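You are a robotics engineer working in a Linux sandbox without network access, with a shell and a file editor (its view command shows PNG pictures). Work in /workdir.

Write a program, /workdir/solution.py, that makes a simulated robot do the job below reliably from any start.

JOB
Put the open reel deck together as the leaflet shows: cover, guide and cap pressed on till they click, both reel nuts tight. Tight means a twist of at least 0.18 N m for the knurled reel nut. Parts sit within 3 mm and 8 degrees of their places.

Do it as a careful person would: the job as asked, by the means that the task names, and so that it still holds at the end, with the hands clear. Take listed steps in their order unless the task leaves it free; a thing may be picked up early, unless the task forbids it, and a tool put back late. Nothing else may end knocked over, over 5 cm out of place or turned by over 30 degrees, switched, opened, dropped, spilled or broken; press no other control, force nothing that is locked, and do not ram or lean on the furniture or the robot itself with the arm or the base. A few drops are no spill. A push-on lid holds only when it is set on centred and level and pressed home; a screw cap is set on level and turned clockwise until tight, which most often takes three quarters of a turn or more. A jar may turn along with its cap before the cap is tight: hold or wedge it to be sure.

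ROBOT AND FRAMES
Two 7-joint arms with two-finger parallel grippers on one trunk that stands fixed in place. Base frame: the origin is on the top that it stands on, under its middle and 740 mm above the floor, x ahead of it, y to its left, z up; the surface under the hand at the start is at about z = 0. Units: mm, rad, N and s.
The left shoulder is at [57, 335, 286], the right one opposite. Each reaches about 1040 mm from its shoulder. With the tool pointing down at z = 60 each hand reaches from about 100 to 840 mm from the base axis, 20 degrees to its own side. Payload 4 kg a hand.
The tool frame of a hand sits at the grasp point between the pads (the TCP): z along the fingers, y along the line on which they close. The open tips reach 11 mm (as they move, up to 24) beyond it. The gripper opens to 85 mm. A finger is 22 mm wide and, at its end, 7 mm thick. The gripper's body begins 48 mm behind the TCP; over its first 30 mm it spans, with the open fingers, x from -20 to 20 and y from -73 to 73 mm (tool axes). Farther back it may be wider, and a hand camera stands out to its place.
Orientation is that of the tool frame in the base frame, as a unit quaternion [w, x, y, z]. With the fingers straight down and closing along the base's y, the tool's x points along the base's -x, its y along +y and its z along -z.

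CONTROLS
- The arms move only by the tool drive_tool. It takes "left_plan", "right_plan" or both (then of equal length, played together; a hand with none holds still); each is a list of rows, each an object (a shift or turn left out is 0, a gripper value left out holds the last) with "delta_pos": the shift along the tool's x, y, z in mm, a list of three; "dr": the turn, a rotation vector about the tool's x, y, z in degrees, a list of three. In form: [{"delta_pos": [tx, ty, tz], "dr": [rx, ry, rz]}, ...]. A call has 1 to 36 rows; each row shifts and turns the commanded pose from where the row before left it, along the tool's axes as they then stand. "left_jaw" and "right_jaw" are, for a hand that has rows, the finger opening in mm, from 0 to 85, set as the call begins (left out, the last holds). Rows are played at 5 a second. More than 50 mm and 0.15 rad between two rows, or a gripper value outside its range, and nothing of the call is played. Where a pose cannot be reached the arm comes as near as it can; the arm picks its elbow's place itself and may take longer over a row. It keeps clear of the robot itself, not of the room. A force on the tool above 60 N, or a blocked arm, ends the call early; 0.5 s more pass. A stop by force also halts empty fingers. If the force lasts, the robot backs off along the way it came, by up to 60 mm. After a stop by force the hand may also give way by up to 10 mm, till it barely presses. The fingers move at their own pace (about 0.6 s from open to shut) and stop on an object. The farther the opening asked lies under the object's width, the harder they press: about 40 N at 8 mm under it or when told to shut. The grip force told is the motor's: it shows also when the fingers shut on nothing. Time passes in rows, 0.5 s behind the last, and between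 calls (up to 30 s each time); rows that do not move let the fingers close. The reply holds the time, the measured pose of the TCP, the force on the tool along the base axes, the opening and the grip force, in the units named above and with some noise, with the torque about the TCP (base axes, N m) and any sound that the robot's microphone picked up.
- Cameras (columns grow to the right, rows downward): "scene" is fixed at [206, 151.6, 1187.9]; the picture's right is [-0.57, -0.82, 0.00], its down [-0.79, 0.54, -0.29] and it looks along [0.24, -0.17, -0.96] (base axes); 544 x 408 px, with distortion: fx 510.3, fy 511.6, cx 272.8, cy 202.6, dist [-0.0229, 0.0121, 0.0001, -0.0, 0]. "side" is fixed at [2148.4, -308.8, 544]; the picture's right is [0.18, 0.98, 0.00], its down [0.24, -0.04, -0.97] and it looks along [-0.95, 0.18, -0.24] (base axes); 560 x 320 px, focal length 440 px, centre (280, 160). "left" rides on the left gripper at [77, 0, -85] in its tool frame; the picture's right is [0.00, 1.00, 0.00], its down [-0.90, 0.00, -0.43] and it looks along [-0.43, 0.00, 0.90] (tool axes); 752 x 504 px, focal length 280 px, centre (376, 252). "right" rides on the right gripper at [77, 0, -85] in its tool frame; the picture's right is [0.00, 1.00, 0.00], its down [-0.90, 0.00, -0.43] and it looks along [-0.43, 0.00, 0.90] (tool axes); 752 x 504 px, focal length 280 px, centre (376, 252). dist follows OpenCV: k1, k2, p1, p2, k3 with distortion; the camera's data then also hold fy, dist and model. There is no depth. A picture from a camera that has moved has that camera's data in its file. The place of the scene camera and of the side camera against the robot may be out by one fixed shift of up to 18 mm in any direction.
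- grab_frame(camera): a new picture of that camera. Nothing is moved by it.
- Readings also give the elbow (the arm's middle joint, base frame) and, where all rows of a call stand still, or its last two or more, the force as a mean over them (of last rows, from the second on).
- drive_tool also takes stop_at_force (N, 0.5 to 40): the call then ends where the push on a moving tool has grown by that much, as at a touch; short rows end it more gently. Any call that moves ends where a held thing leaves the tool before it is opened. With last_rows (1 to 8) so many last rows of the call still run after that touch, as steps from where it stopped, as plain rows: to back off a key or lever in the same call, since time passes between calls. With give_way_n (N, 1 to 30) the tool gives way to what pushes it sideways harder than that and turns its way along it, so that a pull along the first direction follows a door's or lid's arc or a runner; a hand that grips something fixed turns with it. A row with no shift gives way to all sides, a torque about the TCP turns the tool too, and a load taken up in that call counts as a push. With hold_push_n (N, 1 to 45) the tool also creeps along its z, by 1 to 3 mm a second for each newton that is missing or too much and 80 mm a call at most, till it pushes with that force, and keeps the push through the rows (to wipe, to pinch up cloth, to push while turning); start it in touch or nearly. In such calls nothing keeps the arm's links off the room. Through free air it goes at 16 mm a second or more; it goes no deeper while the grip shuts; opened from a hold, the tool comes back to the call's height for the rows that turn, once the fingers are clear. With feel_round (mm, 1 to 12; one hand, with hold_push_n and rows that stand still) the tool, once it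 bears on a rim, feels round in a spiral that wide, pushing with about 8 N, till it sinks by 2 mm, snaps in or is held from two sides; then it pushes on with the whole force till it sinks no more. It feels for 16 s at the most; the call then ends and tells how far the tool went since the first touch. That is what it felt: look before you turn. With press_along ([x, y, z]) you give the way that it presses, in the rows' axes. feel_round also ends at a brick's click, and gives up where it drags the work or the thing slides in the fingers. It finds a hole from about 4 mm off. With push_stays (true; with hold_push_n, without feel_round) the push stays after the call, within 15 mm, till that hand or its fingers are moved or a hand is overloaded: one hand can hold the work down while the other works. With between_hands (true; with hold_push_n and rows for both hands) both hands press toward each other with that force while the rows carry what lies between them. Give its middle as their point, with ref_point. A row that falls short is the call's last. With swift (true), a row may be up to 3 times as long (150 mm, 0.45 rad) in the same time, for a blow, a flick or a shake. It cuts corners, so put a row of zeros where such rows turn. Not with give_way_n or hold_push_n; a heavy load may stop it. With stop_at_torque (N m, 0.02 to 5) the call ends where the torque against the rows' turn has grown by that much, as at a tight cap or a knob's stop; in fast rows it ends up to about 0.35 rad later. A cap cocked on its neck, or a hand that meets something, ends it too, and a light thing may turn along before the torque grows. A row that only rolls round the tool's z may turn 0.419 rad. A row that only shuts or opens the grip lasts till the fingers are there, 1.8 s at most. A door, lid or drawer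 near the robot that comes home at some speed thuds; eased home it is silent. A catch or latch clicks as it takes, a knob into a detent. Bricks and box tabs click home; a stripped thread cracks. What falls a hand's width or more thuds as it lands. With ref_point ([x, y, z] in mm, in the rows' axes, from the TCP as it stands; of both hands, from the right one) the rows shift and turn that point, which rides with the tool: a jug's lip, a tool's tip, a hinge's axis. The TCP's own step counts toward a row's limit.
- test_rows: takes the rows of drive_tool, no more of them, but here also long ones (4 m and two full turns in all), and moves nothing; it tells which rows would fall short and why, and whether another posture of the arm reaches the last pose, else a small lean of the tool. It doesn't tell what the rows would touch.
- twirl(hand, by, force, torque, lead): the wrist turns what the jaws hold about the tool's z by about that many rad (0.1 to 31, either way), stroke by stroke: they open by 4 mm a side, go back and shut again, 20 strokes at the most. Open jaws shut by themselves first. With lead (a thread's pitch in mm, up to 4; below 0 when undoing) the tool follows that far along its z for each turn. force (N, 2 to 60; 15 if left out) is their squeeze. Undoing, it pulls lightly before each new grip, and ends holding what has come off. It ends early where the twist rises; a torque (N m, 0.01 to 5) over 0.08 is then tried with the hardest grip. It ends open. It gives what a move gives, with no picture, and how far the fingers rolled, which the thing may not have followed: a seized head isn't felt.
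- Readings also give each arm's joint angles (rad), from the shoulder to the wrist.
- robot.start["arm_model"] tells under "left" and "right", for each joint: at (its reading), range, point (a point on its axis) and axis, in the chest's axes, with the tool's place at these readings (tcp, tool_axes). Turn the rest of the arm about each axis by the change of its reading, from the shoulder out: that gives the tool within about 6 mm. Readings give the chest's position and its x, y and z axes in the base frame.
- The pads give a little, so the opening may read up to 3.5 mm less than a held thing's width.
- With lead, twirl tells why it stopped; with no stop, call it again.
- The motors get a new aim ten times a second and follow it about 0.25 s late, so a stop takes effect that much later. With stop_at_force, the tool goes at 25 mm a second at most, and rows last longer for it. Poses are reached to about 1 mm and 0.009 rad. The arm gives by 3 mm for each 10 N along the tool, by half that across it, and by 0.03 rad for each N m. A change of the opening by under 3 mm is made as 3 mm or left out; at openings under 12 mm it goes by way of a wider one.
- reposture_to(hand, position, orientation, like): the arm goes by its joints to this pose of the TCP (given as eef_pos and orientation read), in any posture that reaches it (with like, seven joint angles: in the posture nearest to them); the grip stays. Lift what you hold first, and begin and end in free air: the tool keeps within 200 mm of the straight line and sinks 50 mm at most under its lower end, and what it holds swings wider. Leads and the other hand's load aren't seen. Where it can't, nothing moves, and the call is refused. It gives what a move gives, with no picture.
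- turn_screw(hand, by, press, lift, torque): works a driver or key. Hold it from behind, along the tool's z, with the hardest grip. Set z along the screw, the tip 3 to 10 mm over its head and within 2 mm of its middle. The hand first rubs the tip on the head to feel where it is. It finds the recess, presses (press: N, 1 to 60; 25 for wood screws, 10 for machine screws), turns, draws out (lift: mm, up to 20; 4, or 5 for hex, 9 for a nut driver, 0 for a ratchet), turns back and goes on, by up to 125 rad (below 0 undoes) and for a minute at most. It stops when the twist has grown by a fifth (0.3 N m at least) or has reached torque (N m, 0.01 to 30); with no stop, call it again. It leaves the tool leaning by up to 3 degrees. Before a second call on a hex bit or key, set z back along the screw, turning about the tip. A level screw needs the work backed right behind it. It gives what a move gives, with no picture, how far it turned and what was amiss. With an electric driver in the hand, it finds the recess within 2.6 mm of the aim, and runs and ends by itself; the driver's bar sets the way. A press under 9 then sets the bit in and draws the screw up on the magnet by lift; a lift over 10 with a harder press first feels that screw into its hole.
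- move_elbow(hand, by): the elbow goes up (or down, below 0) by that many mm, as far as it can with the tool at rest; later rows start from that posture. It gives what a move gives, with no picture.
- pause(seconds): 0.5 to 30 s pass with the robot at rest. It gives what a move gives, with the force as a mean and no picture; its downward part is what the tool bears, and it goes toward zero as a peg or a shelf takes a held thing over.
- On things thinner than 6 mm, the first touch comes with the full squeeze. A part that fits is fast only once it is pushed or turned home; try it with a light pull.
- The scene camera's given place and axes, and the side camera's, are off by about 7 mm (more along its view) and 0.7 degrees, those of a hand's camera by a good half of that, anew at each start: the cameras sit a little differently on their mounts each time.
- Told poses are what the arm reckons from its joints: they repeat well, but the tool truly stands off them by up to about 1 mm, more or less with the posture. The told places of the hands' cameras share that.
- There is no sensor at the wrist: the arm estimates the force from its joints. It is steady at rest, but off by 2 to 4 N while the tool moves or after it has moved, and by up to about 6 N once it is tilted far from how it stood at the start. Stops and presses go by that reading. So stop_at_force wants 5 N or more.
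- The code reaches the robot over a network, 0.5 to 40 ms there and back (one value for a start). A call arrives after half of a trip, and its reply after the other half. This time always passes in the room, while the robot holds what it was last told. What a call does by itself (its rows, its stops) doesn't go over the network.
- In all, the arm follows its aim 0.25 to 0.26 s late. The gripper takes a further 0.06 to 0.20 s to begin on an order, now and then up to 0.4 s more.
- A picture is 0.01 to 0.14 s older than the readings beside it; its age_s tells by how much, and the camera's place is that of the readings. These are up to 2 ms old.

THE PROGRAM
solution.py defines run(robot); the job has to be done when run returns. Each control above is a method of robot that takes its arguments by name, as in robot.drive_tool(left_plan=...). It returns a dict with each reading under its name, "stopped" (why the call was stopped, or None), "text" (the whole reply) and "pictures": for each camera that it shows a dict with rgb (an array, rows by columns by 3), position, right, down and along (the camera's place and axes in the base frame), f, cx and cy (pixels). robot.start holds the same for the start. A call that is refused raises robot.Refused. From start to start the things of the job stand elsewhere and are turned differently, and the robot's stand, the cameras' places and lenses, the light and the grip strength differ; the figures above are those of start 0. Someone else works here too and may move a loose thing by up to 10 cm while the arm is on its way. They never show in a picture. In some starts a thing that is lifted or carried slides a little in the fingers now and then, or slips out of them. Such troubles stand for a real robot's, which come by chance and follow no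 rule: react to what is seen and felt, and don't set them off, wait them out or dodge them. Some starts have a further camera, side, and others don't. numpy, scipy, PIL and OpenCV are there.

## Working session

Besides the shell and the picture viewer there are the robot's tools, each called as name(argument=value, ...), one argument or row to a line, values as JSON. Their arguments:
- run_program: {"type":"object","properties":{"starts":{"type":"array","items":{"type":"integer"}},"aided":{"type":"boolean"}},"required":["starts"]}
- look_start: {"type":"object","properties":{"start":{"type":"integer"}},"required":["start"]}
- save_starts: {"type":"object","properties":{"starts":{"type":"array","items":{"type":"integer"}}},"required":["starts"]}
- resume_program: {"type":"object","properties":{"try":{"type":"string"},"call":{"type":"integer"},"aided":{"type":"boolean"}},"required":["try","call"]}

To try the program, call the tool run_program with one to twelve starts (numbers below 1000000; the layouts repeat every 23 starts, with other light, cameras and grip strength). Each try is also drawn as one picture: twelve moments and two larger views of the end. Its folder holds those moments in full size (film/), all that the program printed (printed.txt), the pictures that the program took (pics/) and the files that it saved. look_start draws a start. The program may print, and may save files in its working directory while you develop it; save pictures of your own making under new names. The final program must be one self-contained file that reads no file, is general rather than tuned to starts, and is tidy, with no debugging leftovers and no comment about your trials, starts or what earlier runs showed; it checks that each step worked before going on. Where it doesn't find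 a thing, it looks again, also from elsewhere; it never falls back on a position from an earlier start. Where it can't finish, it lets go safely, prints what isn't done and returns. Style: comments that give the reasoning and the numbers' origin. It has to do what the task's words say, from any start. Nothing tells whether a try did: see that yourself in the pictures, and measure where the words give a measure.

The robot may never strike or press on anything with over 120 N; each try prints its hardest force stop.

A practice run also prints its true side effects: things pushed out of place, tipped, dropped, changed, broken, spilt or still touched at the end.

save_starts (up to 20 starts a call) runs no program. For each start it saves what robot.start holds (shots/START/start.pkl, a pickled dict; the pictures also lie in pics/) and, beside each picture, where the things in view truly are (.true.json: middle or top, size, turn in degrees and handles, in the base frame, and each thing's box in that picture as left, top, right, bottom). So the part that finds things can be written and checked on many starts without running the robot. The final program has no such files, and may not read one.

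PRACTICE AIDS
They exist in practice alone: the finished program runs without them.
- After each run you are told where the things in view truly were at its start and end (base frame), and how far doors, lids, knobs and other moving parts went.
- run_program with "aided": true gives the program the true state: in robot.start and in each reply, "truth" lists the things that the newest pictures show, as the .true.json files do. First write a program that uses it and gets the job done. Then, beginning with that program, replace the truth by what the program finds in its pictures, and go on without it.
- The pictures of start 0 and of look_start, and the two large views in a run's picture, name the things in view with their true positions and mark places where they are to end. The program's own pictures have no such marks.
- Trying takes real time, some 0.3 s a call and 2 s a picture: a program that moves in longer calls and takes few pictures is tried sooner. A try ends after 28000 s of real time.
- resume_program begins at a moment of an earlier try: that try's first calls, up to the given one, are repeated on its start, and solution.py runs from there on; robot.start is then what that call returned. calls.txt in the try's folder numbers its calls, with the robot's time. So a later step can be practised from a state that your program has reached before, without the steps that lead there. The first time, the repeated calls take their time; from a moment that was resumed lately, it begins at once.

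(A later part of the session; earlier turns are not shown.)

```bash
cd /workdir; cat src/72_finding.py src/75_planning.py
```

```text
# ---------------------------------------------------------------------------
# Finding the parts.
# ---------------------------------------------------------------------------

HINT, LIKELY, SURE = 0.42, 0.62, 0.8    # steps of likeness: worth a closer look, taken for it, beyond doubt
MOVED = 112                             # someone may move a thing by up to 10 cm


def ground(world, spots):
    """For places on the table: the height of what lies there, and, beside a board, the vector
    from the board's edge to the place."""
    height, beside = np.zeros(len(spots)), np.full((len(spots), 3), 1e3)
    for T, body, top in [(board, BOARD_BODY, BOARD) for board in world.boards] + [(world.deck, DECK_BODY[0], PLATE)]:
        local = move(inv(T @ body.T), spots) * (1, 1, 0)
        out = (local - local.clip(-body.half, body.half)) @ T[:3, :3].T
        height[norm(out, axis=1) < 0.01] = top
        if body is BOARD_BODY:
            beside = np.where(norm(out, axis=1, keepdims=True) < norm(beside, axis=1, keepdims=True), out, beside)
    return height, beside


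def stances(kind, every):
    """The orientations in which a part can rest on a level: upright, or with every, all of them."""
    def turned_round(R, span, step):
        return turn(Z, np.arange(0, span, step) * DEG) @ R
    flat, side, head = np.eye(4), turn(X, np.pi / 2), turn(X, np.pi)
    if kind is REEL:
        return turned_round(flat, 120, 8)
    if kind is COVER:
        ways = [turned_round(flat, 180, 9)]
        others = [turned_round(head, 180, 9), turned_round(side, 360, 9), turned_round(turn(Y, np.pi / 2), 360, 15)]
    else:
        ways = [flat[None]]
        others = [turned_round(side, 180, 18)] if kind.either_way_up else [head[None], turned_round(side, 360, 18)]
    return np.concatenate(ways + others * every)


def resting(kind, R, spots, height, beside):
    """A part's poses at spots in the stance R: level, and tipped off a board's edge onto the table."""
    points = move(R, kind.balls[:, :3])
    half, spots = -points[:, 2].min(), spots * (1, 1, 0)
    near = (height == 0) & (norm(beside, axis=1) < norm(points[:, :2], axis=1).max() + 4)
    away, out = norm(beside[near], axis=1), unit(beside[near])
    reach, tilt = (out @ points.T).max(1), 0
    for _ in range(4):      # its underside lies on the edge, and its far rim on the table
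        overhang = ((away - half * np.sin(tilt)) / np.cos(tilt)).clip(0, reach)
        tilt = np.arcsin(np.minimum(BOARD / (reach + overhang), 0.75))
    z = BOARD - overhang * np.sin(tilt) + half * np.cos(tilt)
    tipped = pose(spots[near] + z[:, None] * Z) @ turn(np.cross(Z, out), tilt)
    return np.concatenate([pose(spots + (height + half)[:, None] * Z), tipped]) @ R


def guesses(world, part, spots, views, every):
    """The poses in which the part may rest at spots: on the table, a board or the deck, on its
    post or stand, and with every also on top of a fitted part."""
    kind, (height, beside) = part.kind, ground(world, spots)
    layers = [(spots, height, beside)]
    for other in world.known([part]):
        if every and other.fitted:
            on = other.solid().distance(spots[:, 0], spots[:, 1], other.T[2, 3]) < 0
            layers.append((spots[on], 0 * height[on] + other.solid().high[2], beside[on]))
    spots, height, beside = map(np.concatenate, zip(*layers))
    poses = [world.deck @ pose(h * Z) @ part.seat.T for h in np.arange(0, part.seat.rise + 2, 2)]
    poses += [board @ pose(REEL_STAND) for board in world.boards if kind is REEL]
    poses = [T @ stances(kind, False) for T in poses if norm(spots[:, :2] - T[:2, 3], axis=1).min() < 10]
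    if kind is not REEL:    # most places have the wrong colour for it, however it lies
        keep = tint(kind.patches, pose(spots * (1, 1, 0) + (height + kind.height / 2)[:, None] * Z), views) > 0.12
        spots, height, beside = spots[keep], height[keep], beside[keep]
    poses = np.concatenate(poses + [resting(kind, R, spots, height, beside) for R in stances(kind, every)])
    for other in world.known([part]):
        poses = poses[other.solid().distance(*poses[:, :3, 3].T) > 3]
    return poses


def colour_fit(part, poses, views):
    """Wrong colours take up to 60 % off a score. The silver reel mirrors its surroundings: it only has to be not red."""
    share = tint(part.kind.patches, poses, views)
    return 0.4 + 0.6 * (1 - share if part.name == 'silver reel' else share)


def likeness(part, poses, views):
    """How well the pictures show the part at each pose; about 1 where it is."""
    return match(part.kind.wire, poses, views, 1.2) * colour_fit(part, poses, views) / part.kind.usual


def improved(part, starts, views, spread=(1.2, 1.2, 0.4, 0.04, 0.04, 0.05)):
    """The starts moved to where the likeness is greatest, and that likeness, the best first."""
    turning = min(1, 25 / part.kind.body.half[0])   # a big part's rim goes a long way for a small turn
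    return climb(lambda T: likeness(part, T, views), starts, spread * np.repeat([1, turning], 3), 5, 40)


def sightings(world, part, spots, views, every, count):
    """The count likeliest poses of the part at spots, with their likeness, the best first."""
    poses = guesses(world, part, spots, world.shaded(views, part), every)
    if not len(poses):
        return []
    colour = colour_fit(part, poses, views)
    keep = np.argsort(-colour)[:max(200, (colour > 0.55).sum())]
    scores = match(part.kind.wire.thinned(70), poses[keep], views, 2.2) * colour[keep]
    found = []
    for T, score in zip(*improved(part, distinct(poses[keep], scores, 3 * count + 6), views)):
        if all(norm(T[:3, 3] - other[:3, 3]) > part.kind.body.half[1] for other, _ in found):
            found.append((T, score))
    return found[:count]


def distinct(poses, scores, count):
    """The best poses that differ from each other by 7 mm or by 40 degrees of their axis."""
    poses, best = poses[np.argsort(-scores)[:3000]], []
    while len(poses) and len(best) < count:
        best.append(poses[0])
        poses = poses[(norm(poses[:, :3, 3] - best[-1][:3, 3], axis=1) > 7) | (poses[:, :3, 2] @ best[-1][:3, 2] < 0.77)]
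    return best


def disc(centre, radius, step):
    spots = grid(*[np.arange(-(radius // step), radius // step + 1) * step] * 2, [0])
    return centre * (1, 1, 0) + spots[norm(spots, axis=1) <= radius]


def settled(kind, T, views):
    """T fitted finely. Tilts are measured to about 2 degrees, and a part on a board's edge leans
    by 9 or more: so less than 6 is taken as none."""
    T, _ = refine(kind.wire, T, views, (1.5, 1.5, 0.7, 0.05, 0.05, 0.05), (2.5, 1.5))
    up = unit(T[2, :3] * (np.abs(T[2, :3]) > 0.1))
    T = nudge(T, np.r_[0, 0, 0, np.cross(T[:3, :3] @ up, Z)])
    return refine(kind.wire, T, views, (1, 1, 0.5, 0, 0, 0.02), (1.5,))[0]


def hole_end(kind, T, views):
    """Guide and cap have a hole at one end only. Below 0 if the pictures show it at the lower end
    of T, above 0 if at the upper, and 0 if they show no end. The hole is at most 0.4 times as
    bright as the face round it; the middle of a closed end, at least 0.7 times."""
    middle, face, votes = disc(np.zeros(3), 3.5, 0.7), ring(6.5, 0, step=1.5)[:, :3], 0
    for view, end in itertools.product(views, (-1, 1)):
        centre = end * kind.height / 2 * Z
        pixels, depth = view.project(T, centre + np.vstack([middle, face]))
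        if end * unit(view.eye(T) - centre)[2] > 0.38 and view.shows(pixels, depth).mean() > 0.85:
            light = view.sample(view.rgb, pixels).mean(1) + 1
            votes += end * np.log(0.56 * np.percentile(light[len(middle):], 15) / np.percentile(light[:len(middle)], 15))
    return votes


def inspect(arm, part, T):
    """Measure the part, which should be near T, from close by: from two sides, or up to four while
    there is doubt. Returns whether it is there."""
    world, kind, views = arm.world, part.kind, []
    for _ in range(4):
        doubted_end = T[:3, 2] if len(views) > 1 and kind in (GUIDE, CAP) else None
        views.append(arm.look_at(T[:3, 3], 230 if kind is REEL else 175, views, slant=30, along=doubted_end))
        if len(views) < 2:
            continue
        found = sightings(world, part, disc(T[:3, 3], 14, 2), views, True, 1)
        if not found or found[0][1] < HINT:
            return False
        T, score = settled(kind, found[0][0], views), found[0][1]
        hole = hole_end(kind, T, views) if kind in (GUIDE, CAP) else -1
        if score > SURE and abs(hole) > 0.3:
            break
    if score < LIKELY:
        return False
    upside_down = hole > 0 or (T[2, 2] < -0.1 and (kind.either_way_up or hole == 0))
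    part.T, part.seen_by = T @ turn(X, np.pi * upside_down), arm
    take_stock(world, part, views)
    return True


def take_stock(world, centre, views):
    """Measure the neighbours of the part centre anew: the fingers will pass within millimetres of
    them, each arm reckons a little differently, and someone may have moved one."""
    for i, board in enumerate(world.boards):
        T, share = refine(BOARD_WIRE, board, world.shaded(views), 1.5 * LEVEL, (3, 1.5))
        if share > 0.5:
            world.boards[i] = T
    for part in world.known([centre]):
        if not part.fitted and norm(part.T[:3, 3] - centre.T[:3, 3]) < 160:
            (T,), (score,) = improved(part, [part.T], world.shaded(views, part))
            if score > LIKELY:
                part.T = settled(part.kind, T, views)
            elif score < HINT:
                for T, score in sightings(world, part, disc(part.T[:3, 3], MOVED, 3), views, False, 1):
                    if score > SURE:
                        part.T, part.seen_by = T, None


def track_down(world, part):
    """Search the table for a part, outward from where it was last seen."""
    centres = grid(np.arange(130, 900, 180), np.arange(-720, 721, 180), [0])
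    start = world.deck[:3, 3] if part.last_seen is None else part.last_seen
    for centre in [start * (1, 1, 0), *sorted(centres, key=lambda centre: norm(centre - start))]:
        arm, views = world.arms_near(centre)[0], []
        try:
            for _ in range(2):
                views.append(arm.look_at(centre + ground(world, centre[None])[0] * Z, 270, views, slant=20))
            for T, score in sightings(world, part, disc(centre, 135, 3), views, True, 3):
                if score > HINT and inspect(arm, part, T):
                    return
        except Trouble:     # not every place can be looked at
            continue
    raise GiveUp(f'the {part.name} is nowhere to be seen')


def survey(robot, world):
    """Find the deck, the leaflet, the boards and, roughly, the parts; those that stay hidden are
    searched for when their turn comes."""
    for arm in world.arms:
        arm.retire()
    find_deck(robot, world)
    sides = []
    for arm in world.arms:
        survey_deck(arm, world)
        side = np.sign(arm.chain.shoulder[1] * world.deck[1, 0])
        views = survey_side(arm, world, side)
        world.boards.append(find_board(world, side, views))
        sides.append((move(world.deck, grid(side * np.arange(170, 545, 4), np.arange(-245, 230, 4), [-PLATE])), views))
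    # The plainest come first: their places are then ruled out for the others.
    for kind in (REEL, PLATTER, COVER, ROLLER, NUT, GUIDE, CAP):
        for part in (part for part in world.parts if part.kind is kind):
            found = [found for spots, views in sides for found in sightings(world, part, spots, views, kind is GUIDE, 1)]
            T, score = max(found, key=lambda found: found[1], default=(None, 0))
            part.T = T if score > HINT else None


# ---------------------------------------------------------------------------
# Choosing how to take a part and where to bring it. A grasp's pitch is the angle between the
# fingers and the part's axis. Costs are in no unit; 1 is about as bad as 15 degrees of pitch.
# ---------------------------------------------------------------------------

# Where a part is brought: to its seat, or onto the deck's plate for a better grip. The hand can't
# lean by much more than 60 degrees, so a part that lies on its head is turned in two steps.
SEAT, UPRIGHT, LYING, INVERTED = GOALS = 'seat', 'upright', 'lying', 'inverted'
TILTS = {UPRIGHT: [0], LYING: [90, -90], INVERTED: [180]}
SPARE_SPOTS = [(0, 5), (0, 80), (122, -60), (-125, -45)]    # free plate, the last two even with the reels on
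REEL_SPOT = (0, 98)     # a reel that is in the way lies here clear of the platters, 32 mm over the edge
APPROACH = 45           # mm of straight way along the fingers, to a part and away from it
MOST_FALL = 8           # mm that a part may sink between the pads when it is let go
LEAST_ROOM = 1.8        # the hand stands within about 1 mm of where it is told


@functools.lru_cache(None)
def grasps(kind):
    """The ways to hold a part: tool poses in its frame, widths, pitches (degrees) and costs.
    Each turns about a pivot on the pads, 8 mm behind the tips, which lies at some height on the
    part's axis or up to 7.5 mm aside of it."""
    if kind is REEL:    # pinched at the rim, with one finger in a window
        spin, side, pitch, height = grid([30, 150, 270], [90, 270], np.arange(-30, 31, 15), [1, 3, 5, 7]).T
        aside, width = 0 * spin, np.full(len(spin), kind.width)
        pivot = turn(Z, spin * DEG) @ pose(58.5 * X + height[:, None] * Z) @ turn(Z, side * DEG)
    else:
        spins = np.arange(0, 360, 15 if kind.body.is_round else 90)
        spin, pitch, height, aside = grid(spins, np.arange(-165, 181, 15), np.arange(-12, 19, 1.5), [-7.5, -5.5, -3, 0, 3, 5.5, 7.5]).T
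        pivot = turn(Z, spin * DEG) @ pose(aside[:, None] * X + height[:, None] * Z)
        width = np.where((spin % 180 > 0) & (not kind.body.is_round), 2 * kind.body.half[0], kind.width)
    # How much of the part's height bears on a pad (22 by 38 mm), 1.5 mm or more inside its edges?
    up, sin, cos = np.linspace(-0.5, 0.5, 25)[:, None] * kind.height - height, np.sin(pitch * DEG), np.cos(pitch * DEG)
    across, deep = aside * cos + up * sin, aside * sin - up * cos
    bearing = ((np.abs(across) <= 9.5) & (deep <= 6.5) & (deep >= -28)).mean(0) * kind.height
    cost = 0.5 * (min(kind.height, 16) - bearing).clip(0) + np.abs(aside) / 4 + (width > kind.width)
    keep = (bearing >= 5.5) & (deep.mean(0) > -11) & (aside * sin >= 0) & (np.abs(across.mean(0)) < 8.5)
    poses = pivot @ turn(Y, np.pi + pitch * DEG) @ pose((8 - tip(width))[:, None] * Z)
    return poses[keep], width[keep], np.abs(pitch[keep]), cost[keep]


@functools.lru_cache(None)
def jaw_balls(width, opening):
    """The hand at that opening, and its pads once more as they are when shut on width."""
    return np.vstack([hand_balls(opening), *(as_balls(pad.skin(8)) for pad in finger_solids(width)[0:5:4])])


def crowding(poses, balls, solids):
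    """The cost of the hand's nearness to things: inf where it would touch. What the tips stand
    just above is harmless, so the cost is taken with the hand 4 mm higher."""
    cost, free = np.full(len(poses), np.inf), np.arange(len(poses))
    for some in (balls[::7], balls):
        free = free[clearance(balls_at(poses[free], some), solids, 3) > LEAST_ROOM]
    cost[free] = 0.8 * (6 - clearance(balls_at(pose(4 * Z) @ poses[free], balls), solids, 6))
    return cost


def strain(arm, poses):
    """The cost of a pose near the ends of the reach, or with the hand far from upright."""
    out = norm(arm.chain.reach(poses), axis=-1)
    margin = np.minimum(out - REACH[0], FULL_REACH - out)
    lean = np.arccos(np.clip(-poses[:, 2, 2], -1, 1)) / DEG
    return np.where((margin > 0) & (lean < 68), (25 - margin).clip(0) / 15 + lean / 30 + (lean - 45).clip(0) / 8, np.inf)


def backed_off(T, distance=APPROACH):
    return T @ pose(-distance * Z)


def lift_off(world, part, T):
    """Corner poses of the way up with a part: first out sideways if it lies under a reel."""
    aside = np.zeros(3)
    for reel in world.parts:
        if reel.kind is REEL and reel is not part and reel.T is not None and reel.T[2, 3] > part.T[2, 3] + 15:
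            points = move(part.T, part.kind.balls[:, :3]) - reel.T[:3, 3]
            under = REEL.body.half[0] + 6 - norm(points[:, :2], axis=1).min()
            aside += max(0, under) * unit((part.T[:3, 3] - reel.T[:3, 3]) * (1, 1, 0))
    first = [pose(5 * Z) @ T, pose(5 * Z + aside) @ T] if aside.any() else []
    return first + [pose(aside + (25 if part.kind is REEL else 45) * Z) @ T]


def through(start, corners, step):
    poses = [start]
    for corner in corners:
        poses += straight(poses[-1], corner, step)
    return poses[1:]


def pad_corners(width):
    """The corners of the pads' ends, in the tool frame."""
    return np.stack([np.stack([x + 0 * width, y * width / 2, tip(width)], -1) for x in (-11, 11) for y in (-1, 1)], -2)


def placings(arm, part, grasp, width, goal):
    """The poses at which the part may be let go for goal, the hand holding it at grasp; how far
    it then falls; and the hand's pose for the grip after that."""
    if goal == SEAT:
        poses = arm.deck @ part.seat.T @ turn(Z, np.array(part.kind.turns) * DEG)
        return poses, np.zeros(len(poses)), poses @ grasp
    level = turn(Z, np.arctan2(grasp[0, 1], grasp[1, 1]))       # makes the fingers' line level
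    poses, falls, regrips = [], [], []
    for u, v in [REEL_SPOT] if part.kind is REEL else SPARE_SPOTS:
        for tilt in TILTS[goal]:
            R = turn(Y, tilt * DEG) @ level
            height = -move(R, part.kind.balls[:, :3])[:, 2].min()
            fall = max(0, 2.3 - height - move(R @ grasp, pad_corners(width))[:, 2].min())   # keeps the pads off the plate
            spot = arm.deck @ pose((u, v, height + fall)) @ turn(Z, np.arange(0, 360, 30) * DEG)
            poses.append(spot @ R)
            falls += [fall] * len(spot)
            regrips.append(spot @ turn(Z, np.pi * (tilt < 0)) @ turn(Y, (225 if tilt else 180) * DEG) @ pose(-30 * Z))
    return np.concatenate(poses), np.array(falls), np.concatenate(regrips)


def hover(part, goal):
    """The shift from where a part is put to where it waits: 8 mm over its post, or the plate."""
    return pose((8 + (part.seat.rise if goal == SEAT else 0)) * Z)


def choose_placing(arm, part, grasp, width, goal, q, start):
    """The best of placings to which the arm finds a way from start; or None."""
    solids = arm.world.obstacles(arm, [part])
    poses, falls, regrips = placings(arm, part, grasp, width, goal)
    tools = poses @ grasp
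    cost = strain(arm, tools) + strain(arm, regrips) + np.where(falls < MOST_FALL, 0, np.inf)
    hand, load = jaw_balls(width, part.kind.opening(width, tight=True)), balls_at(inv(grasp), part.kind.balls)
    if goal != SEAT:    # with room around it for the next grip
        beside = [solid for solid in solids if solid.high[2] > PLATE + 6]
        room = clearance(balls_at(tools, load), beside, 30)
        cost += np.where(room > 3, (30 - room) / 10, np.inf)
    for hands in [tools] if goal in (SEAT, UPRIGHT) else [tools, regrips]:
        cost[np.isfinite(cost)] += crowding(hands[np.isfinite(cost)], hand, solids)
    cost -= 0.4 * (tools[:, :3, 0] * unit(arm.chain.reach(tools) * (1, 1, 0))).sum(1)   # the roll in mid range
    fit = (i for i in np.argsort(cost)[:np.isfinite(cost).sum()]
           if all(arm.chain.posture(T) is not None for T in (tools[i], regrips[i])))
    for i in itertools.islice(fit, 6):
        over = pose(20 * Z) @ hover(part, goal) @ tools[i]
        way = np.array(through(over, [tools[i], backed_off(tools[i])], 15))
        if np.isfinite(crowding(way, hand, solids)).all():
            route = arm.route(over, q, start, np.vstack([hand, load]), solids)
            postures = route and arm.follow(q, route + list(way))
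            if postures:
                return poses[i]
    return None


class Plan:
    """How one arm takes a part (at the pose T, to hold it at grasp), and where to."""

    def __init__(self, arm, T, grasp, width, opening, goal, cost):
        self.arm, self.T, self.grasp, self.width, self.opening = arm, T, grasp, width, opening
        self.goal, self.cost = goal, cost


def options(arm, part, goals, solids):
    """Yields the plans whose grasp is clear, the cheapest first; clearances are dear, so they are
    measured batch by batch as their turn comes."""
    kind = part.kind
    held_at, widths, pitches, costs = grasps(kind)
    corners = pad_corners(widths)
    past_foot = (2 - kind.height / 2 - move(held_at, corners)[..., 2].min(1)).clip(0)   # 0: the pads end 2 mm short of it
    extras = {SEAT: np.where((pitches <= kind.most_pitch) & ((past_foot == 0) | (kind is REEL)), pitches / 15, np.inf),
              UPRIGHT: np.where((pitches <= 60) & (past_foot < MOST_FALL - 1), 8 + pitches / 30 + 0.7 * past_foot, np.inf),
              LYING: np.where((pitches > 60) & (pitches <= 135), 16 + pitches / 30, np.inf),
              INVERTED: np.where(pitches >= 135, 28, np.inf)}
    floor = move(part.T, kind.balls[:, :3])[:, 2].min() if kind is not REEL else 0
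    waiting = []
    # In a corner the hand may come 10 degrees askew, for a light part rights itself between the pads.
    for skew, tight, surcharge in [(0, False, 0), (0, True, 1.5)] + [(10, False, 6), (-10, False, 6)] * (kind is not REEL):
        tools = part.T @ held_at @ pose(15 * Z) @ turn(X, skew * DEG) @ pose(-15 * Z)
        slope = np.abs(tools[:, 2, 1])      # of the fingers' line
        total = costs + surcharge + strain(arm, tools) + slope
        total[(slope > 0.7) | (move(tools, corners)[..., 2].min(1) < floor + 1)] = np.inf
        waiting += [Plan(arm, tools[i], held_at[i], widths[i], kind.opening(widths[i], tight), goal, total[i] + extras[goal][i])
                    for goal in goals for i in np.flatnonzero(np.isfinite(total + extras[goal]))]
    waiting.sort(key=lambda plan: plan.cost)
    ready = []
    while waiting or ready:
        if ready and (not waiting or ready[0].cost <= waiting[0].cost):
            yield ready.pop(0)
            continue
        batch, waiting = waiting[:150], waiting[150:]
        for jaws in {(plan.width, plan.opening) for plan in batch}:
            alike = [plan for plan in batch if (plan.width, plan.opening) == jaws]
            for plan, cost in zip(alike, crowding(np.array([p.T for p in alike]), jaw_balls(*jaws), solids)):
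                plan.cost += cost
        ready = sorted(ready + [plan for plan in batch if np.isfinite(plan.cost)], key=lambda plan: plan.cost)


def plan_pick(arm, part, goals=GOALS):
    """The cheapest plan for that arm whose whole way is clear; None if there is none."""
    solids, failed = arm.world.obstacles(arm, [part]), []
    for plan in options(arm, part, goals, solids):
        T, hand = plan.T, jaw_balls(plan.width, plan.opening)
        if (any(other.goal == plan.goal and np.less(gap(T, other.T), (3.5, 0.01)).all() for other in failed)
                or any(np.less(gap(T, other), (12, 0.4)).all() for other in part.shunned)):
            continue
        inward, outward = straight(backed_off(T), T, 10), through(T, lift_off(arm.world, part, T), 10)
        if not np.isfinite(crowding(np.array(inward + outward), hand, solids)).all():
            continue
        route = arm.route(backed_off(T), balls=hand) if arm.chain.posture(T) is not None else None
        postures = route and arm.follow(arm.q, route + inward + outward)
        if postures and choose_placing(arm, part, plan.grasp, plan.width, plan.goal, postures[-1], outward[-1]) is not None:
            return plan
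        failed.append(plan)
    return None
```

```bash
cd /workdir; cat src/80_handling.py src/90_job.py dev/trace.py dev/replay.py dev/viz.py dev/build.py
```

```text
# ---------------------------------------------------------------------------
# Picking parts up and fitting them.
# ---------------------------------------------------------------------------

TOUCH = 8               # N: twice what the force reading is off by
CLICK_PUSHES = (20, 30, 42)     # N: push fits go home under 6 to 30
TWIST = 0.3             # N m for the nuts, which have to hold 0.18
LEAD = 1.25             # mm a turn of their thread


def last_look(arm, part):
    """Before the fingers go in: is the part still there? If so, its pose is corrected by this nearest view."""
    views = arm.world.shaded([arm.look()], part)
    if views[0].shows(*views[0].project(part.T, part.kind.balls[:, :3])).mean() < 0.4:
        return True
    (T,), (score,) = improved(part, [part.T], views, np.array([1, 1, 0.2, 0, 0, 0.04]))
    if score < HINT or gap(T, part.T)[0] > 3:
        return False
    part.T, _ = refine(part.kind.wire, part.T, views, (0.7, 0.7, 0.2, 0, 0, 0.02), (4, 2.5, 1.5))
    return True


def pick(plan, part):
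    """Take the part as planned, and lift it clear."""
    arm, held_at = plan.arm, inv(part.T) @ plan.T
    arm.grip(plan.opening)
    arm.travel(backed_off(plan.T))
    before = part.T
    if last_look(arm, part):
        T = part.T @ held_at
    else:   # one view may deceive, so a part that several find in its old place is taken after all
        if not inspect(arm, part, before):
            part.lose(before)
        if part.T is None or norm(part.T[:3, 3] - before[:3, 3]) > 2 or part.kind in (COVER, REEL):
            raise Trouble(f'the {part.name} has been moved')
        T = plan.T
        arm.travel(backed_off(T))
    part.shunned.append(T)
    part.seen_by = None
    arm.glide(backed_off(T, 28))
    arm.trim(backed_off(T, 28))
    if arm.glide(T, 4, stop_at_force=TOUCH + 2) and gap(arm.T, T)[0] > 2.5:
        arm.glide(backed_off(T))
        raise Trouble(f'the fingers met something on their way to the {part.name}')
    arm.shut()
    if not plan.width - 5 < arm.width < plan.width + 2.5:
        arm.release(plan.opening)
        raise Trouble(f'the fingers shut on {arm.width} mm instead of on the {part.name}')
    way_up = through(arm.aim, lift_off(arm.world, part, T), 5)
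    arm.held, arm.in_hand, part.T = part, inv(plan.grasp), None
    if arm.drive(way_up, stop_at_force=2 * TOUCH):
        arm.release(plan.opening)
        raise Trouble(f'the {part.name} does not come free')
    part.shunned.clear()


def check_hold(arm, view):
    """Measure how the part sits in the fingers. It can slide along the pads and turn between them.
    One view hardly tells how far away it is, so the least slide that fits is taken."""
    part, views = arm.held, arm.world.shaded([view])
    x, z, angle = grid(np.arange(-9, 9.1, 1.5), np.arange(-9, 12.1, 1.5), np.arange(-32, 33, 4) * DEG).T
    pivot = pose(14 * Z)
    poses = arm.T @ pivot @ pose(x[:, None] * X + z[:, None] * Z) @ turn(Y, angle) @ inv(pivot) @ arm.in_hand
    shift = poses[:, :3, 3] - (arm.T @ arm.in_hand)[:3, 3]
    scores = match(part.kind.wire, poses, views, 1.5) / part.kind.usual
    best = np.argmax(scores - 0.015 * norm(shift * (2, 2, 1), axis=1) - 0.5 * np.abs(angle))
    if scores[best] > HINT:
        T, _ = refine(part.kind.wire, poses[best], views, (0.6, 0.6, 0.8, 0.02, 0.02, 0.02), (3, 1.5))
        arm.in_hand = inv(arm.T) @ T


def check_deck(arm, view):
    """Make sure that the deck is where it was; its marks are seen from nearer than in the survey."""
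    world = arm.world
    view.shade([part.solid() for part in world.known()] + [arm.held.kind.body.moved(arm.T @ arm.in_hand)])
    in_view = view.outline(DECK_FINE, arm.deck)[2].sum()
    T, share = refine(DECK_FINE, arm.deck, [view], (0.5, 0.5, 0, 0, 0, 0.002))
    return in_view, T, share


def bring(arm, plan):
    """Carry the part over its place for the plan's goal; or, if it has slid too far for that, over
    a spot on the plate. Returns the goal and the part's pose there."""
    part = arm.held
    for _ in range(4):
        grasp = inv(arm.in_hand)
        pitch = np.arccos(np.clip(-grasp[2, 2], -1, 1)) / DEG
        fits = {SEAT: plan.goal == SEAT and pitch < part.kind.most_pitch + 6, UPRIGHT: pitch < 68, LYING: 50 < pitch < 145,
                INVERTED: pitch > 120}
        choices = ((goal, choose_placing(arm, part, grasp, plan.width, goal, arm.q, arm.aim)) for goal in GOALS if fits[goal])
        goal, P = next(((goal, P) for goal, P in choices if P is not None), (None, None))
        if goal is None:
            break
        arm.travel(pose(20 * Z) @ hover(part, goal) @ P @ grasp)
        view = arm.look()
        check_hold(arm, view)
        check_deck(arm, view)
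        if np.less(gap(inv(grasp), arm.in_hand), (3, 4 * DEG)).all():
            return goal, P
    raise Trouble(f'there is no way to put the {part.name} down')


def lower(arm, goal, P):
    """Lower the part from its waiting place to the pose P and 4 mm on, till it touches."""
    over = hover(arm.held, goal) @ P @ inv(arm.in_hand)
    arm.drive(straight(arm.aim, over, 8) + [over] * 2)
    arm.trim(over, 0.3)
    arm.glide(pose(-4 * Z * (goal == SEAT)) @ P @ inv(arm.in_hand), 2, stop_at_force=TOUCH)


def push_down(arm, force, **options):
    arm.drive([arm.aim] * 8, hold_push_n=force, press_along=(-arm.aim[2, :3]).tolist(), **options)


def press_home(arm):
    """Push ever harder till the snap is heard."""
    for force in CLICK_PUSHES:
        if not arm.snapped:
            push_down(arm, force)
    return arm.snapped


def tighten(arm):
    """Screw the nut down till it takes TWIST; its thread is 5 turns long."""
    for _ in range(5):
        stopped = arm.call('twirl', hand=arm.hand, by=20, lead=LEAD, torque=TWIST, force=15)['stopped']
        if stopped:
            return 'nothing' not in stopped
    return False


def put_on(arm, P):
    """Put the held part on its post and make it fast; returns whether that was felt or heard to work."""
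    part = arm.held
    # A nut stops 6 mm up, where the thread begins, and 10.5 mm up on the spindle's tip; a push fit, 1.5 mm up.
    entered = 8 if part.kind is NUT else 3.5

    def height():
        return (arm.T @ arm.in_hand)[2, 3] - P[2, 3]
    arm.snapped = False
    lower(arm, SEAT, P)
    if height() > entered - 1:
        push_down(arm, 10, feel_round=4)
    if height() > entered and not arm.snapped:
        arm.glide(hover(part, SEAT) @ P @ inv(arm.in_hand), 5)
        raise Trouble(f'the {part.name} does not go onto its post')
    if part.kind is NUT:
        arm.held = None
        return tighten(arm)
    return not part.seat.clicks or press_home(arm)


def is_seated(arm, part):
    """Whether the part, as last measured, is well within the 3 mm and 8 degrees of its place."""
    seat = inv(arm.deck @ part.seat.T) @ part.T
    return norm(seat[:3, 3]) < 2.5 and seat[2, 2] > np.cos(6 * DEG)


def deliver(arm, plan):
    """Bring the held part to its seat or to a spot on the plate, let go, and see where it is."""
    part = arm.held
    goal, P = bring(arm, plan)
    if goal == SEAT:
        fast = put_on(arm, P)
    else:
        lower(arm, goal, P)
    arm.release(part.kind.opening(plan.width, tight=True))
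    part.T = P
    if not inspect(arm, part, P):
        part.lose(P)
    elif goal == SEAT:
        part.fitted = fast and is_seated(arm, part)


# ---------------------------------------------------------------------------
# The job.
# ---------------------------------------------------------------------------

def measured_plan(arm, part, goals):
    """That arm's plan for the part, after a close look of its own."""
    arm.take_turn()
    if part.seen_by is not arm and not inspect(arm, part, part.T):
        part.lose(part.T)
        raise Trouble(f'the {part.name} is not where it was')
    return plan_pick(arm, part, goals)


def best_plan(world, part, goals=GOALS):
    """The nearer arm's plan, unless that is dear and the other arm has a cheaper one."""
    first, second = sorted(world.arms_near(part.T[:3, 3]), key=lambda arm: arm is not part.seen_by)
    plan = measured_plan(first, part, goals)
    if plan and plan.cost < 15:
        return plan
    second.take_turn()
    other = plan_pick(second, part, goals)
    if other and (plan is None or other.cost < plan.cost - 2):
        return measured_plan(second, part, goals) or measured_plan(first, part, goals)
    return plan and measured_plan(first, part, goals)


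def next_part(world):
    """The part whose turn it is. Within a step, a reel that lies on the deck goes first, for it is
    under the other one's place."""
    waiting = [part for part in world.parts if not part.fitted]
    return min(waiting, key=lambda part: (part.step, part.T is None or part.T[2, 3] < PLATE), default=None)


def advance(world, part):
    """One pick and one placing for the sake of that part."""
    if part.T is None:
        track_down(world, part)
    for twin in world.known([part]):    # platters and nuts go to the nearer spindle
        seat = world.deck @ part.seat.T
        if (twin.kind is part.kind is not REEL and not twin.fitted and part.seen_by is None
                and gap(twin.T, seat)[0] < gap(part.T, seat)[0]):
            part.T, twin.T = twin.T, part.T
    plan = best_plan(world, part)
    if plan is None:
        reels = [reel for reel in world.known([part]) if reel.kind is REEL and not reel.fitted]
        reel = min(reels, key=lambda reel: gap(reel.T, part.T)[0], default=None)
        if part.shunned or reel is None or gap(reel.T, part.T)[0] > 160:
            part.shunned, part.seen_by = [], None
            raise Trouble(f'no hand gets at the {part.name}')
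        part, plan = reel, best_plan(world, reel, [UPRIGHT])
        if plan is None:
            raise Trouble(f'no hand gets at the {reel.name}, which is in the way')
    pick(plan, part)
    for _ in range(3):
        try:
            return deliver(plan.arm, plan)
        except Trouble as trouble:
            if plan.arm.held is None:
                raise
            print(f'{trouble}; trying again')
    plan.goal = UPRIGHT
    deliver(plan.arm, plan)


def let_go(world):
    """Set down whatever a hand still holds, gently and where it is."""
    for arm in world.arms:
        if arm.held:
            arm.glide(pose(-(arm.T @ arm.in_hand)[2, 3] * Z) @ arm.aim, 4, stop_at_force=TOUCH)
            arm.release(arm.width + 10)


def run(robot):
    world = World()
    world.arms = [Arm(robot, hand, world) for hand in ('right', 'left')]
    try:
        survey(robot, world)
        picks = collections.Counter()
        while part := next_part(world):
            picks[part] += 1
            if picks[part] > 10:
                raise GiveUp(f'the {part.name} could not be fitted')
            try:
                advance(world, part)
            except Trouble as trouble:
                print(f'{trouble}; trying again')
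                let_go(world)
    except (GiveUp, Trouble) as trouble:
        print(trouble)
    for arm in world.arms:
        arm.retire()
    missing = [part.name for part in world.parts if not part.fitted]
    print('Not done: ' + ', '.join(missing) if missing else 'The deck is put together.')
import pickle, time, copy
np.set_printoptions(precision=1,suppress=True,linewidth=200)
KINDS={'head cover':COVER,'rubber pinch roller':ROLLER,'brass tape guide':GUIDE,'roller cap':CAP,'reel platter':PLATTER,'knurled reel nut':NUT,'silver tape reel':REEL,'empty red reel':REEL}
S=dict(hole=0,truth=None,n=0,rec=[],views=[],t0=time.process_time())
def tilt(T): return round(np.degrees(np.arccos(np.clip(T[2,2],-1,1))))
def vs(part,T):
    c=[t for t in S['truth'] or [] if KINDS.get(t['name']) is part.kind]
    if not c or T is None: return ''
    t=min(c,key=lambda t:norm(np.array(t['centre'])-T[:3,3])); return f"true-est {np.array(t['centre'])-T[:3,3]} tilt {t['tilt']}"
def state(world):
    return dict(deck=world.deck,leaflet=world.leaflet,boards=list(world.boards),parts=[(p.T,p.fitted,p.last_seen,list(p.shunned)) for p in world.parts],
      arms=[dict(deck=a.deck,mount=a.lens.mount,gains=a.lens.gains,T=a.T,aim=a.aim,q=a.q,width=a.width,jaw=a.jaw,held=a.held and a.held.name,in_hand=a.in_hand) for a in world.arms])
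_look=Arm.look
def look(self):
    r=self.robot.grab_frame(camera=self.hand); S['truth']=r.get('truth'); S['n']+=1; p=r['pictures'][self.hand]
    S['views'].append(dict(picture={k:v for k,v in p.items() if k!='rgb'},hand=self.hand,width=self.width,truth=S['truth']))
    return View(p,self.lens,finger_solids(self.width))
Arm.look=look
def wrap(name,after,record=False):
    f=globals()[name]
    def g(*a,**k):
        w=a[0] if isinstance(a[0],World) else a[0].world if isinstance(a[0],Arm) else a[0].arm.world if isinstance(a[0],Plan) else None
        n=S['n']; st=state(w) if record else None
        try: r=f(*a,**k)
        finally:
            if record: S['rec'].append(dict(fn=name,state=st,views=(n,S['n']),args=[x.name if isinstance(x,Part) else x.hand if isinstance(x,Arm) else x if isinstance(x,np.ndarray) else None for x in a]))
        after(r,*a,**k); return r
    globals()[name]=g
def now(arm): return f"t{arm.reply['time']:.0f} #{S['n']}"
def rel(arm,part): P=inv(arm.deck@part.seat.T)@arm.T@arm.in_hand; return f'{P[:3,3]} F {arm.force}'
_s=sightings
def sightings(*a):
    r=_s(*a); S['last']=[round(float(s),2) for _,s in r]; return r
_h=hole_end
def hole_end(*a):
    r=_h(*a); S['hole']=round(r,1); return r
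_ts=take_stock
def take_stock(w,*a):
    keep=S['last']; before=[p.T for p in w.parts]; _ts(w,*a); S['last']=keep
    for p,T in zip(w.parts,before):
        if T is not None and p.T is not None and gap(T,p.T)[0]>4: print('   neighbour moved',p.name,round(gap(T,p.T)[0]),vs(p,p.T))
wrap('inspect',lambda r,arm,part,T:print(f"  inspect {arm.hand[0]} {part.name} {r} {S['last']} n{S['n']-S['rec'][-1]['views'][0]}",*([f"shift {gap(T,part.T)[0]:.1f} tilt {tilt(part.T)}",f"hole {S['hole']}"*(part.kind in(CAP,GUIDE))] if r else []),vs(part,part.T if r else T),now(arm)),True)
wrap('plan_pick',lambda r,arm,part,goals=None:print(f'{part.name}: {arm.hand}',r and f"{r.goal} pitch {180-tilt(r.grasp)} w {r.width:.0f}/{r.opening:.0f} cost {r.cost:.0f}"),True)
_ll=last_look
def last_look(arm,part):
    T=part.T; r=_ll(arm,part)
    if not r or gap(T,part.T)[0]>1.2: print('  last look',r,part.T[:3,3]-T[:3,3],vs(part,part.T),now(arm))
    return r
wrap('last_look',lambda *a:None,True)
_ch=check_hold
def check_hold(arm,view):
    G=arm.in_hand; S['part']=arm.held; _ch(arm,view)
    print(f'  hold w {arm.width} d {arm.in_hand[:3,3]-G[:3,3]} r {np.degrees(rotvec(arm.in_hand@inv(G)))}',vs(arm.held,arm.T@arm.in_hand),now(arm))
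wrap('check_hold',lambda *a:None,True)
if 'DECKLOG' in globals() or True:
    wrap('check_deck',lambda r,arm,view:r and print(f'  deck n {r[0]:.0f} share {r[2]:.2f} d {place(inv(arm.deck@arm.held.seat.T)@r[1]@arm.held.seat.T,0,0,0)[:2]}'))
wrap('lower',lambda r,arm,goal,P:print(f'  lower {goal}',(inv(P)@arm.T@arm.in_hand)[:3,3] if goal!=SEAT else rel(arm,S['part']),'touch'*bool(arm.reply['stopped'])))
wrap('push_down',lambda r,arm,force,**k:print(f'  {"feel" if k else "push"} {force}',rel(arm,S['part']),'SNAP'*arm.snapped,(arm.reply['stopped'] or '').split(': ',1)[-1][:50]))
_call=Arm.call
def call(self,control,**k):
    try: return _call(self,control,**k)
    finally:
        r=self.reply; heard=[l for l in r['text'].split('\n') if l.startswith('heard') and 'snap' not in l]
        if heard: print('  ',heard,now(self))
        if control=='twirl': print('  twirl',rel(self,S['part']),[l for l in r['text'].split('\n') if not l.startswith(('left_','right_','time','chest','hardest','stops so')) and 'joints allow' not in l],np.round(r[self.hand+'_ft_torque'],2).tolist())
Arm.call=call
wrap('survey',lambda r,robot,world:print('survey',[f'{p.name}: {vs(p,p.T) if 0 else "?"}' for p in world.parts if p.T is None],now(world.arms[0]),'cpu',round(time.process_time()-S['t0'])))
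_run=run
def run(robot):
    try: _run(robot)
    finally:
        pickle.dump(dict(rec=S['rec'],views=S['views']),open('trace.pkl','wb')); print('cpu',round(time.process_time()-S['t0']),'pics',S['n'])
exec(open('/workdir/dev/viz.py').read())
class Run:
    def __init__(s,name):
        s.dir=glob.glob(f'/workdir/runs/{name}')[0]; D=pickle.load(open(s.dir+'/trace.pkl','rb')); s.rec,s.views=D['rec'],D['views']
        s.files=[(f,json.load(open(f))) for f in sorted(glob.glob(s.dir+'/pics/*_left.json')+glob.glob(s.dir+'/pics/*_right.json')) if '/000_' not in f]
        s.start=pickle.load(open('/workdir/shots/0/start.pkl','rb')) if 'start' not in D else D['start']
    def world(s,rec):
        st=rec['state']; w=World(); w.deck,w.leaflet,w.boards=st['deck'],st['leaflet'],list(st['boards'])
        for p,(T,f,l,sh) in zip(w.parts,st['parts']): p.T,p.fitted,p.last_seen,p.shunned=T,f,l,sh
        class R: start=s.start
        w.arms=[Arm(R,h,w) for h in ('right','left')]
        for a,d in zip(w.arms,st['arms']):
            a.lens.mount,a.lens.gains=d['mount'],d['gains']
            for k in ('deck','T','aim','q','width','jaw','in_hand'): setattr(a,k,d[k])
            a.held=part(w,d['held']) if d['held'] else None
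        return w
    def view(s,w,i):
        r=s.views[i]; pos=np.array(r['picture']['position'])
        c=[(abs(k-i),f) for k,(f,j) in enumerate(s.files) if norm(np.array(j['position'])-pos)<0.15]
        rgb=cv2.imread(min(c)[1].replace('.json','.png'))[...,::-1]
        v=View({**r['picture'],'rgb':rgb},arm(w,r['hand']).lens,finger_solids(r['width'])); v.truth=r['truth']; return v
    def find(s,fn,n=None):
        return [r for r in s.rec if r['fn']==fn and (n is None or r['views'][1]==n)]
    def case(s,fn,n):
        r=s.find(fn,n)[0]; return s.load(r)
    def load(s,r):
        w=s.world(r); a,b=r['views']; views=[s.view(w,i) for i in range(min(a,b-1),b)]
        return w,[arm(w,x) if isinstance(x,str) and x in('left','right') else part(w,x) if isinstance(x,str) else x for x in r['args']],views
def part(w,name): return [p for p in w.parts if p.name==name][0]
def arm(w,h): return w.arms[h=='left']
def label(im,t): cv2.putText(im,str(t),(2,12),0,0.42,(255,255,0)); return im
import sys; sys.path.insert(0,'/workdir/dev')
import build,time,pickle,glob,json; exec(build.text(skip=['90_']))
from vw import mont
from truth import truth
np.set_printoptions(precision=2,suppress=True,linewidth=200)
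def draw(view,items,k=1,im=None):
    im=cv2.resize(view.rgb,None,fx=k,fy=k,interpolation=cv2.INTER_CUBIC) if im is None else im
    for wire,T,col in items:
        px,al,w=view.outline(wire,T)
        for p,a,ww in zip(px,al,w):
            if ww>0:
                c=(p+0.5)*k-0.5; cv2.line(im,tuple(np.int32((c-a*1.5)*16)),tuple(np.int32((c+a*1.5)*16)),col,1,cv2.LINE_AA,4)
    return im
def yaw(T): return np.degrees(np.arctan2(T[1,0],T[0,0]))
def tpose(t): return pose(t['centre'])@turn(Z,t['yaw']*DEG)
def tget(T,name): return [t for t in T if t['name']==name]
def toview(rec,lens):
    v=View({**rec['picture'],'rgb':cv2.imdecode(rec['picture']['rgb'],1)},lens,finger_solids(rec['width'])); v.rec=rec; return v
def survey(path):
    D=pickle.load(open(path,'rb')); D['lens']={}
    for h in ('right','left'):
        L=D['lens'][h]=Lens(); L.mount=D[h+'_mount']
        for k in ('_deck','_side'): D[h+k]=[toview(r,L) for r in D[h+k]]
        white_balance(D[h+'_T'],D[h+'_deck'],L)
    return D
KINDS={'head cover':COVER,'rubber pinch roller':ROLLER,'brass tape guide':GUIDE,'roller cap':CAP,'reel platter':PLATTER,'knurled reel nut':NUT,'silver tape reel':REEL,'empty red reel':REEL}
def crop(v,p,mm=24,n=190,items=()):
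    px,d=v.project(np.eye(4),np.array([p],float)); r=mm*279.9/d[0]; k=n/(2*r)
    M=np.array([[k,0,n/2-k*px[0,0]],[0,k,n/2-k*px[0,1]]]); im=cv2.warpAffine(v.rgb,M,(n,n),flags=cv2.INTER_CUBIC)
    for wire,T,col in items:
        q,al,w=v.outline(wire,T)
        for a,b,ww in zip(q@M[:,:2].T+M[:,2],al,w):
            if ww>0: cv2.line(im,tuple(np.int32((a-b*2)*16)),tuple(np.int32((a+b*2)*16)),col,1,cv2.LINE_AA,4)
    return im
"""concatenate src modules (+ optional dev extras) into solution.py"""
import glob,sys
def text(extra=(),skip=()):
    files=[f for f in sorted(glob.glob('/workdir/src/*.py')) if not any(k in f for k in skip)]
    return ''.join(open(f).read() for f in files)+''.join('\n\n'+open(f).read() for f in extra)
if __name__=='__main__':
    out=text(sys.argv[1:]); compile(out,'solution.py','exec'); open('/workdir/solution.py','w').write(out); print(len(out.splitlines()),'lines')
```

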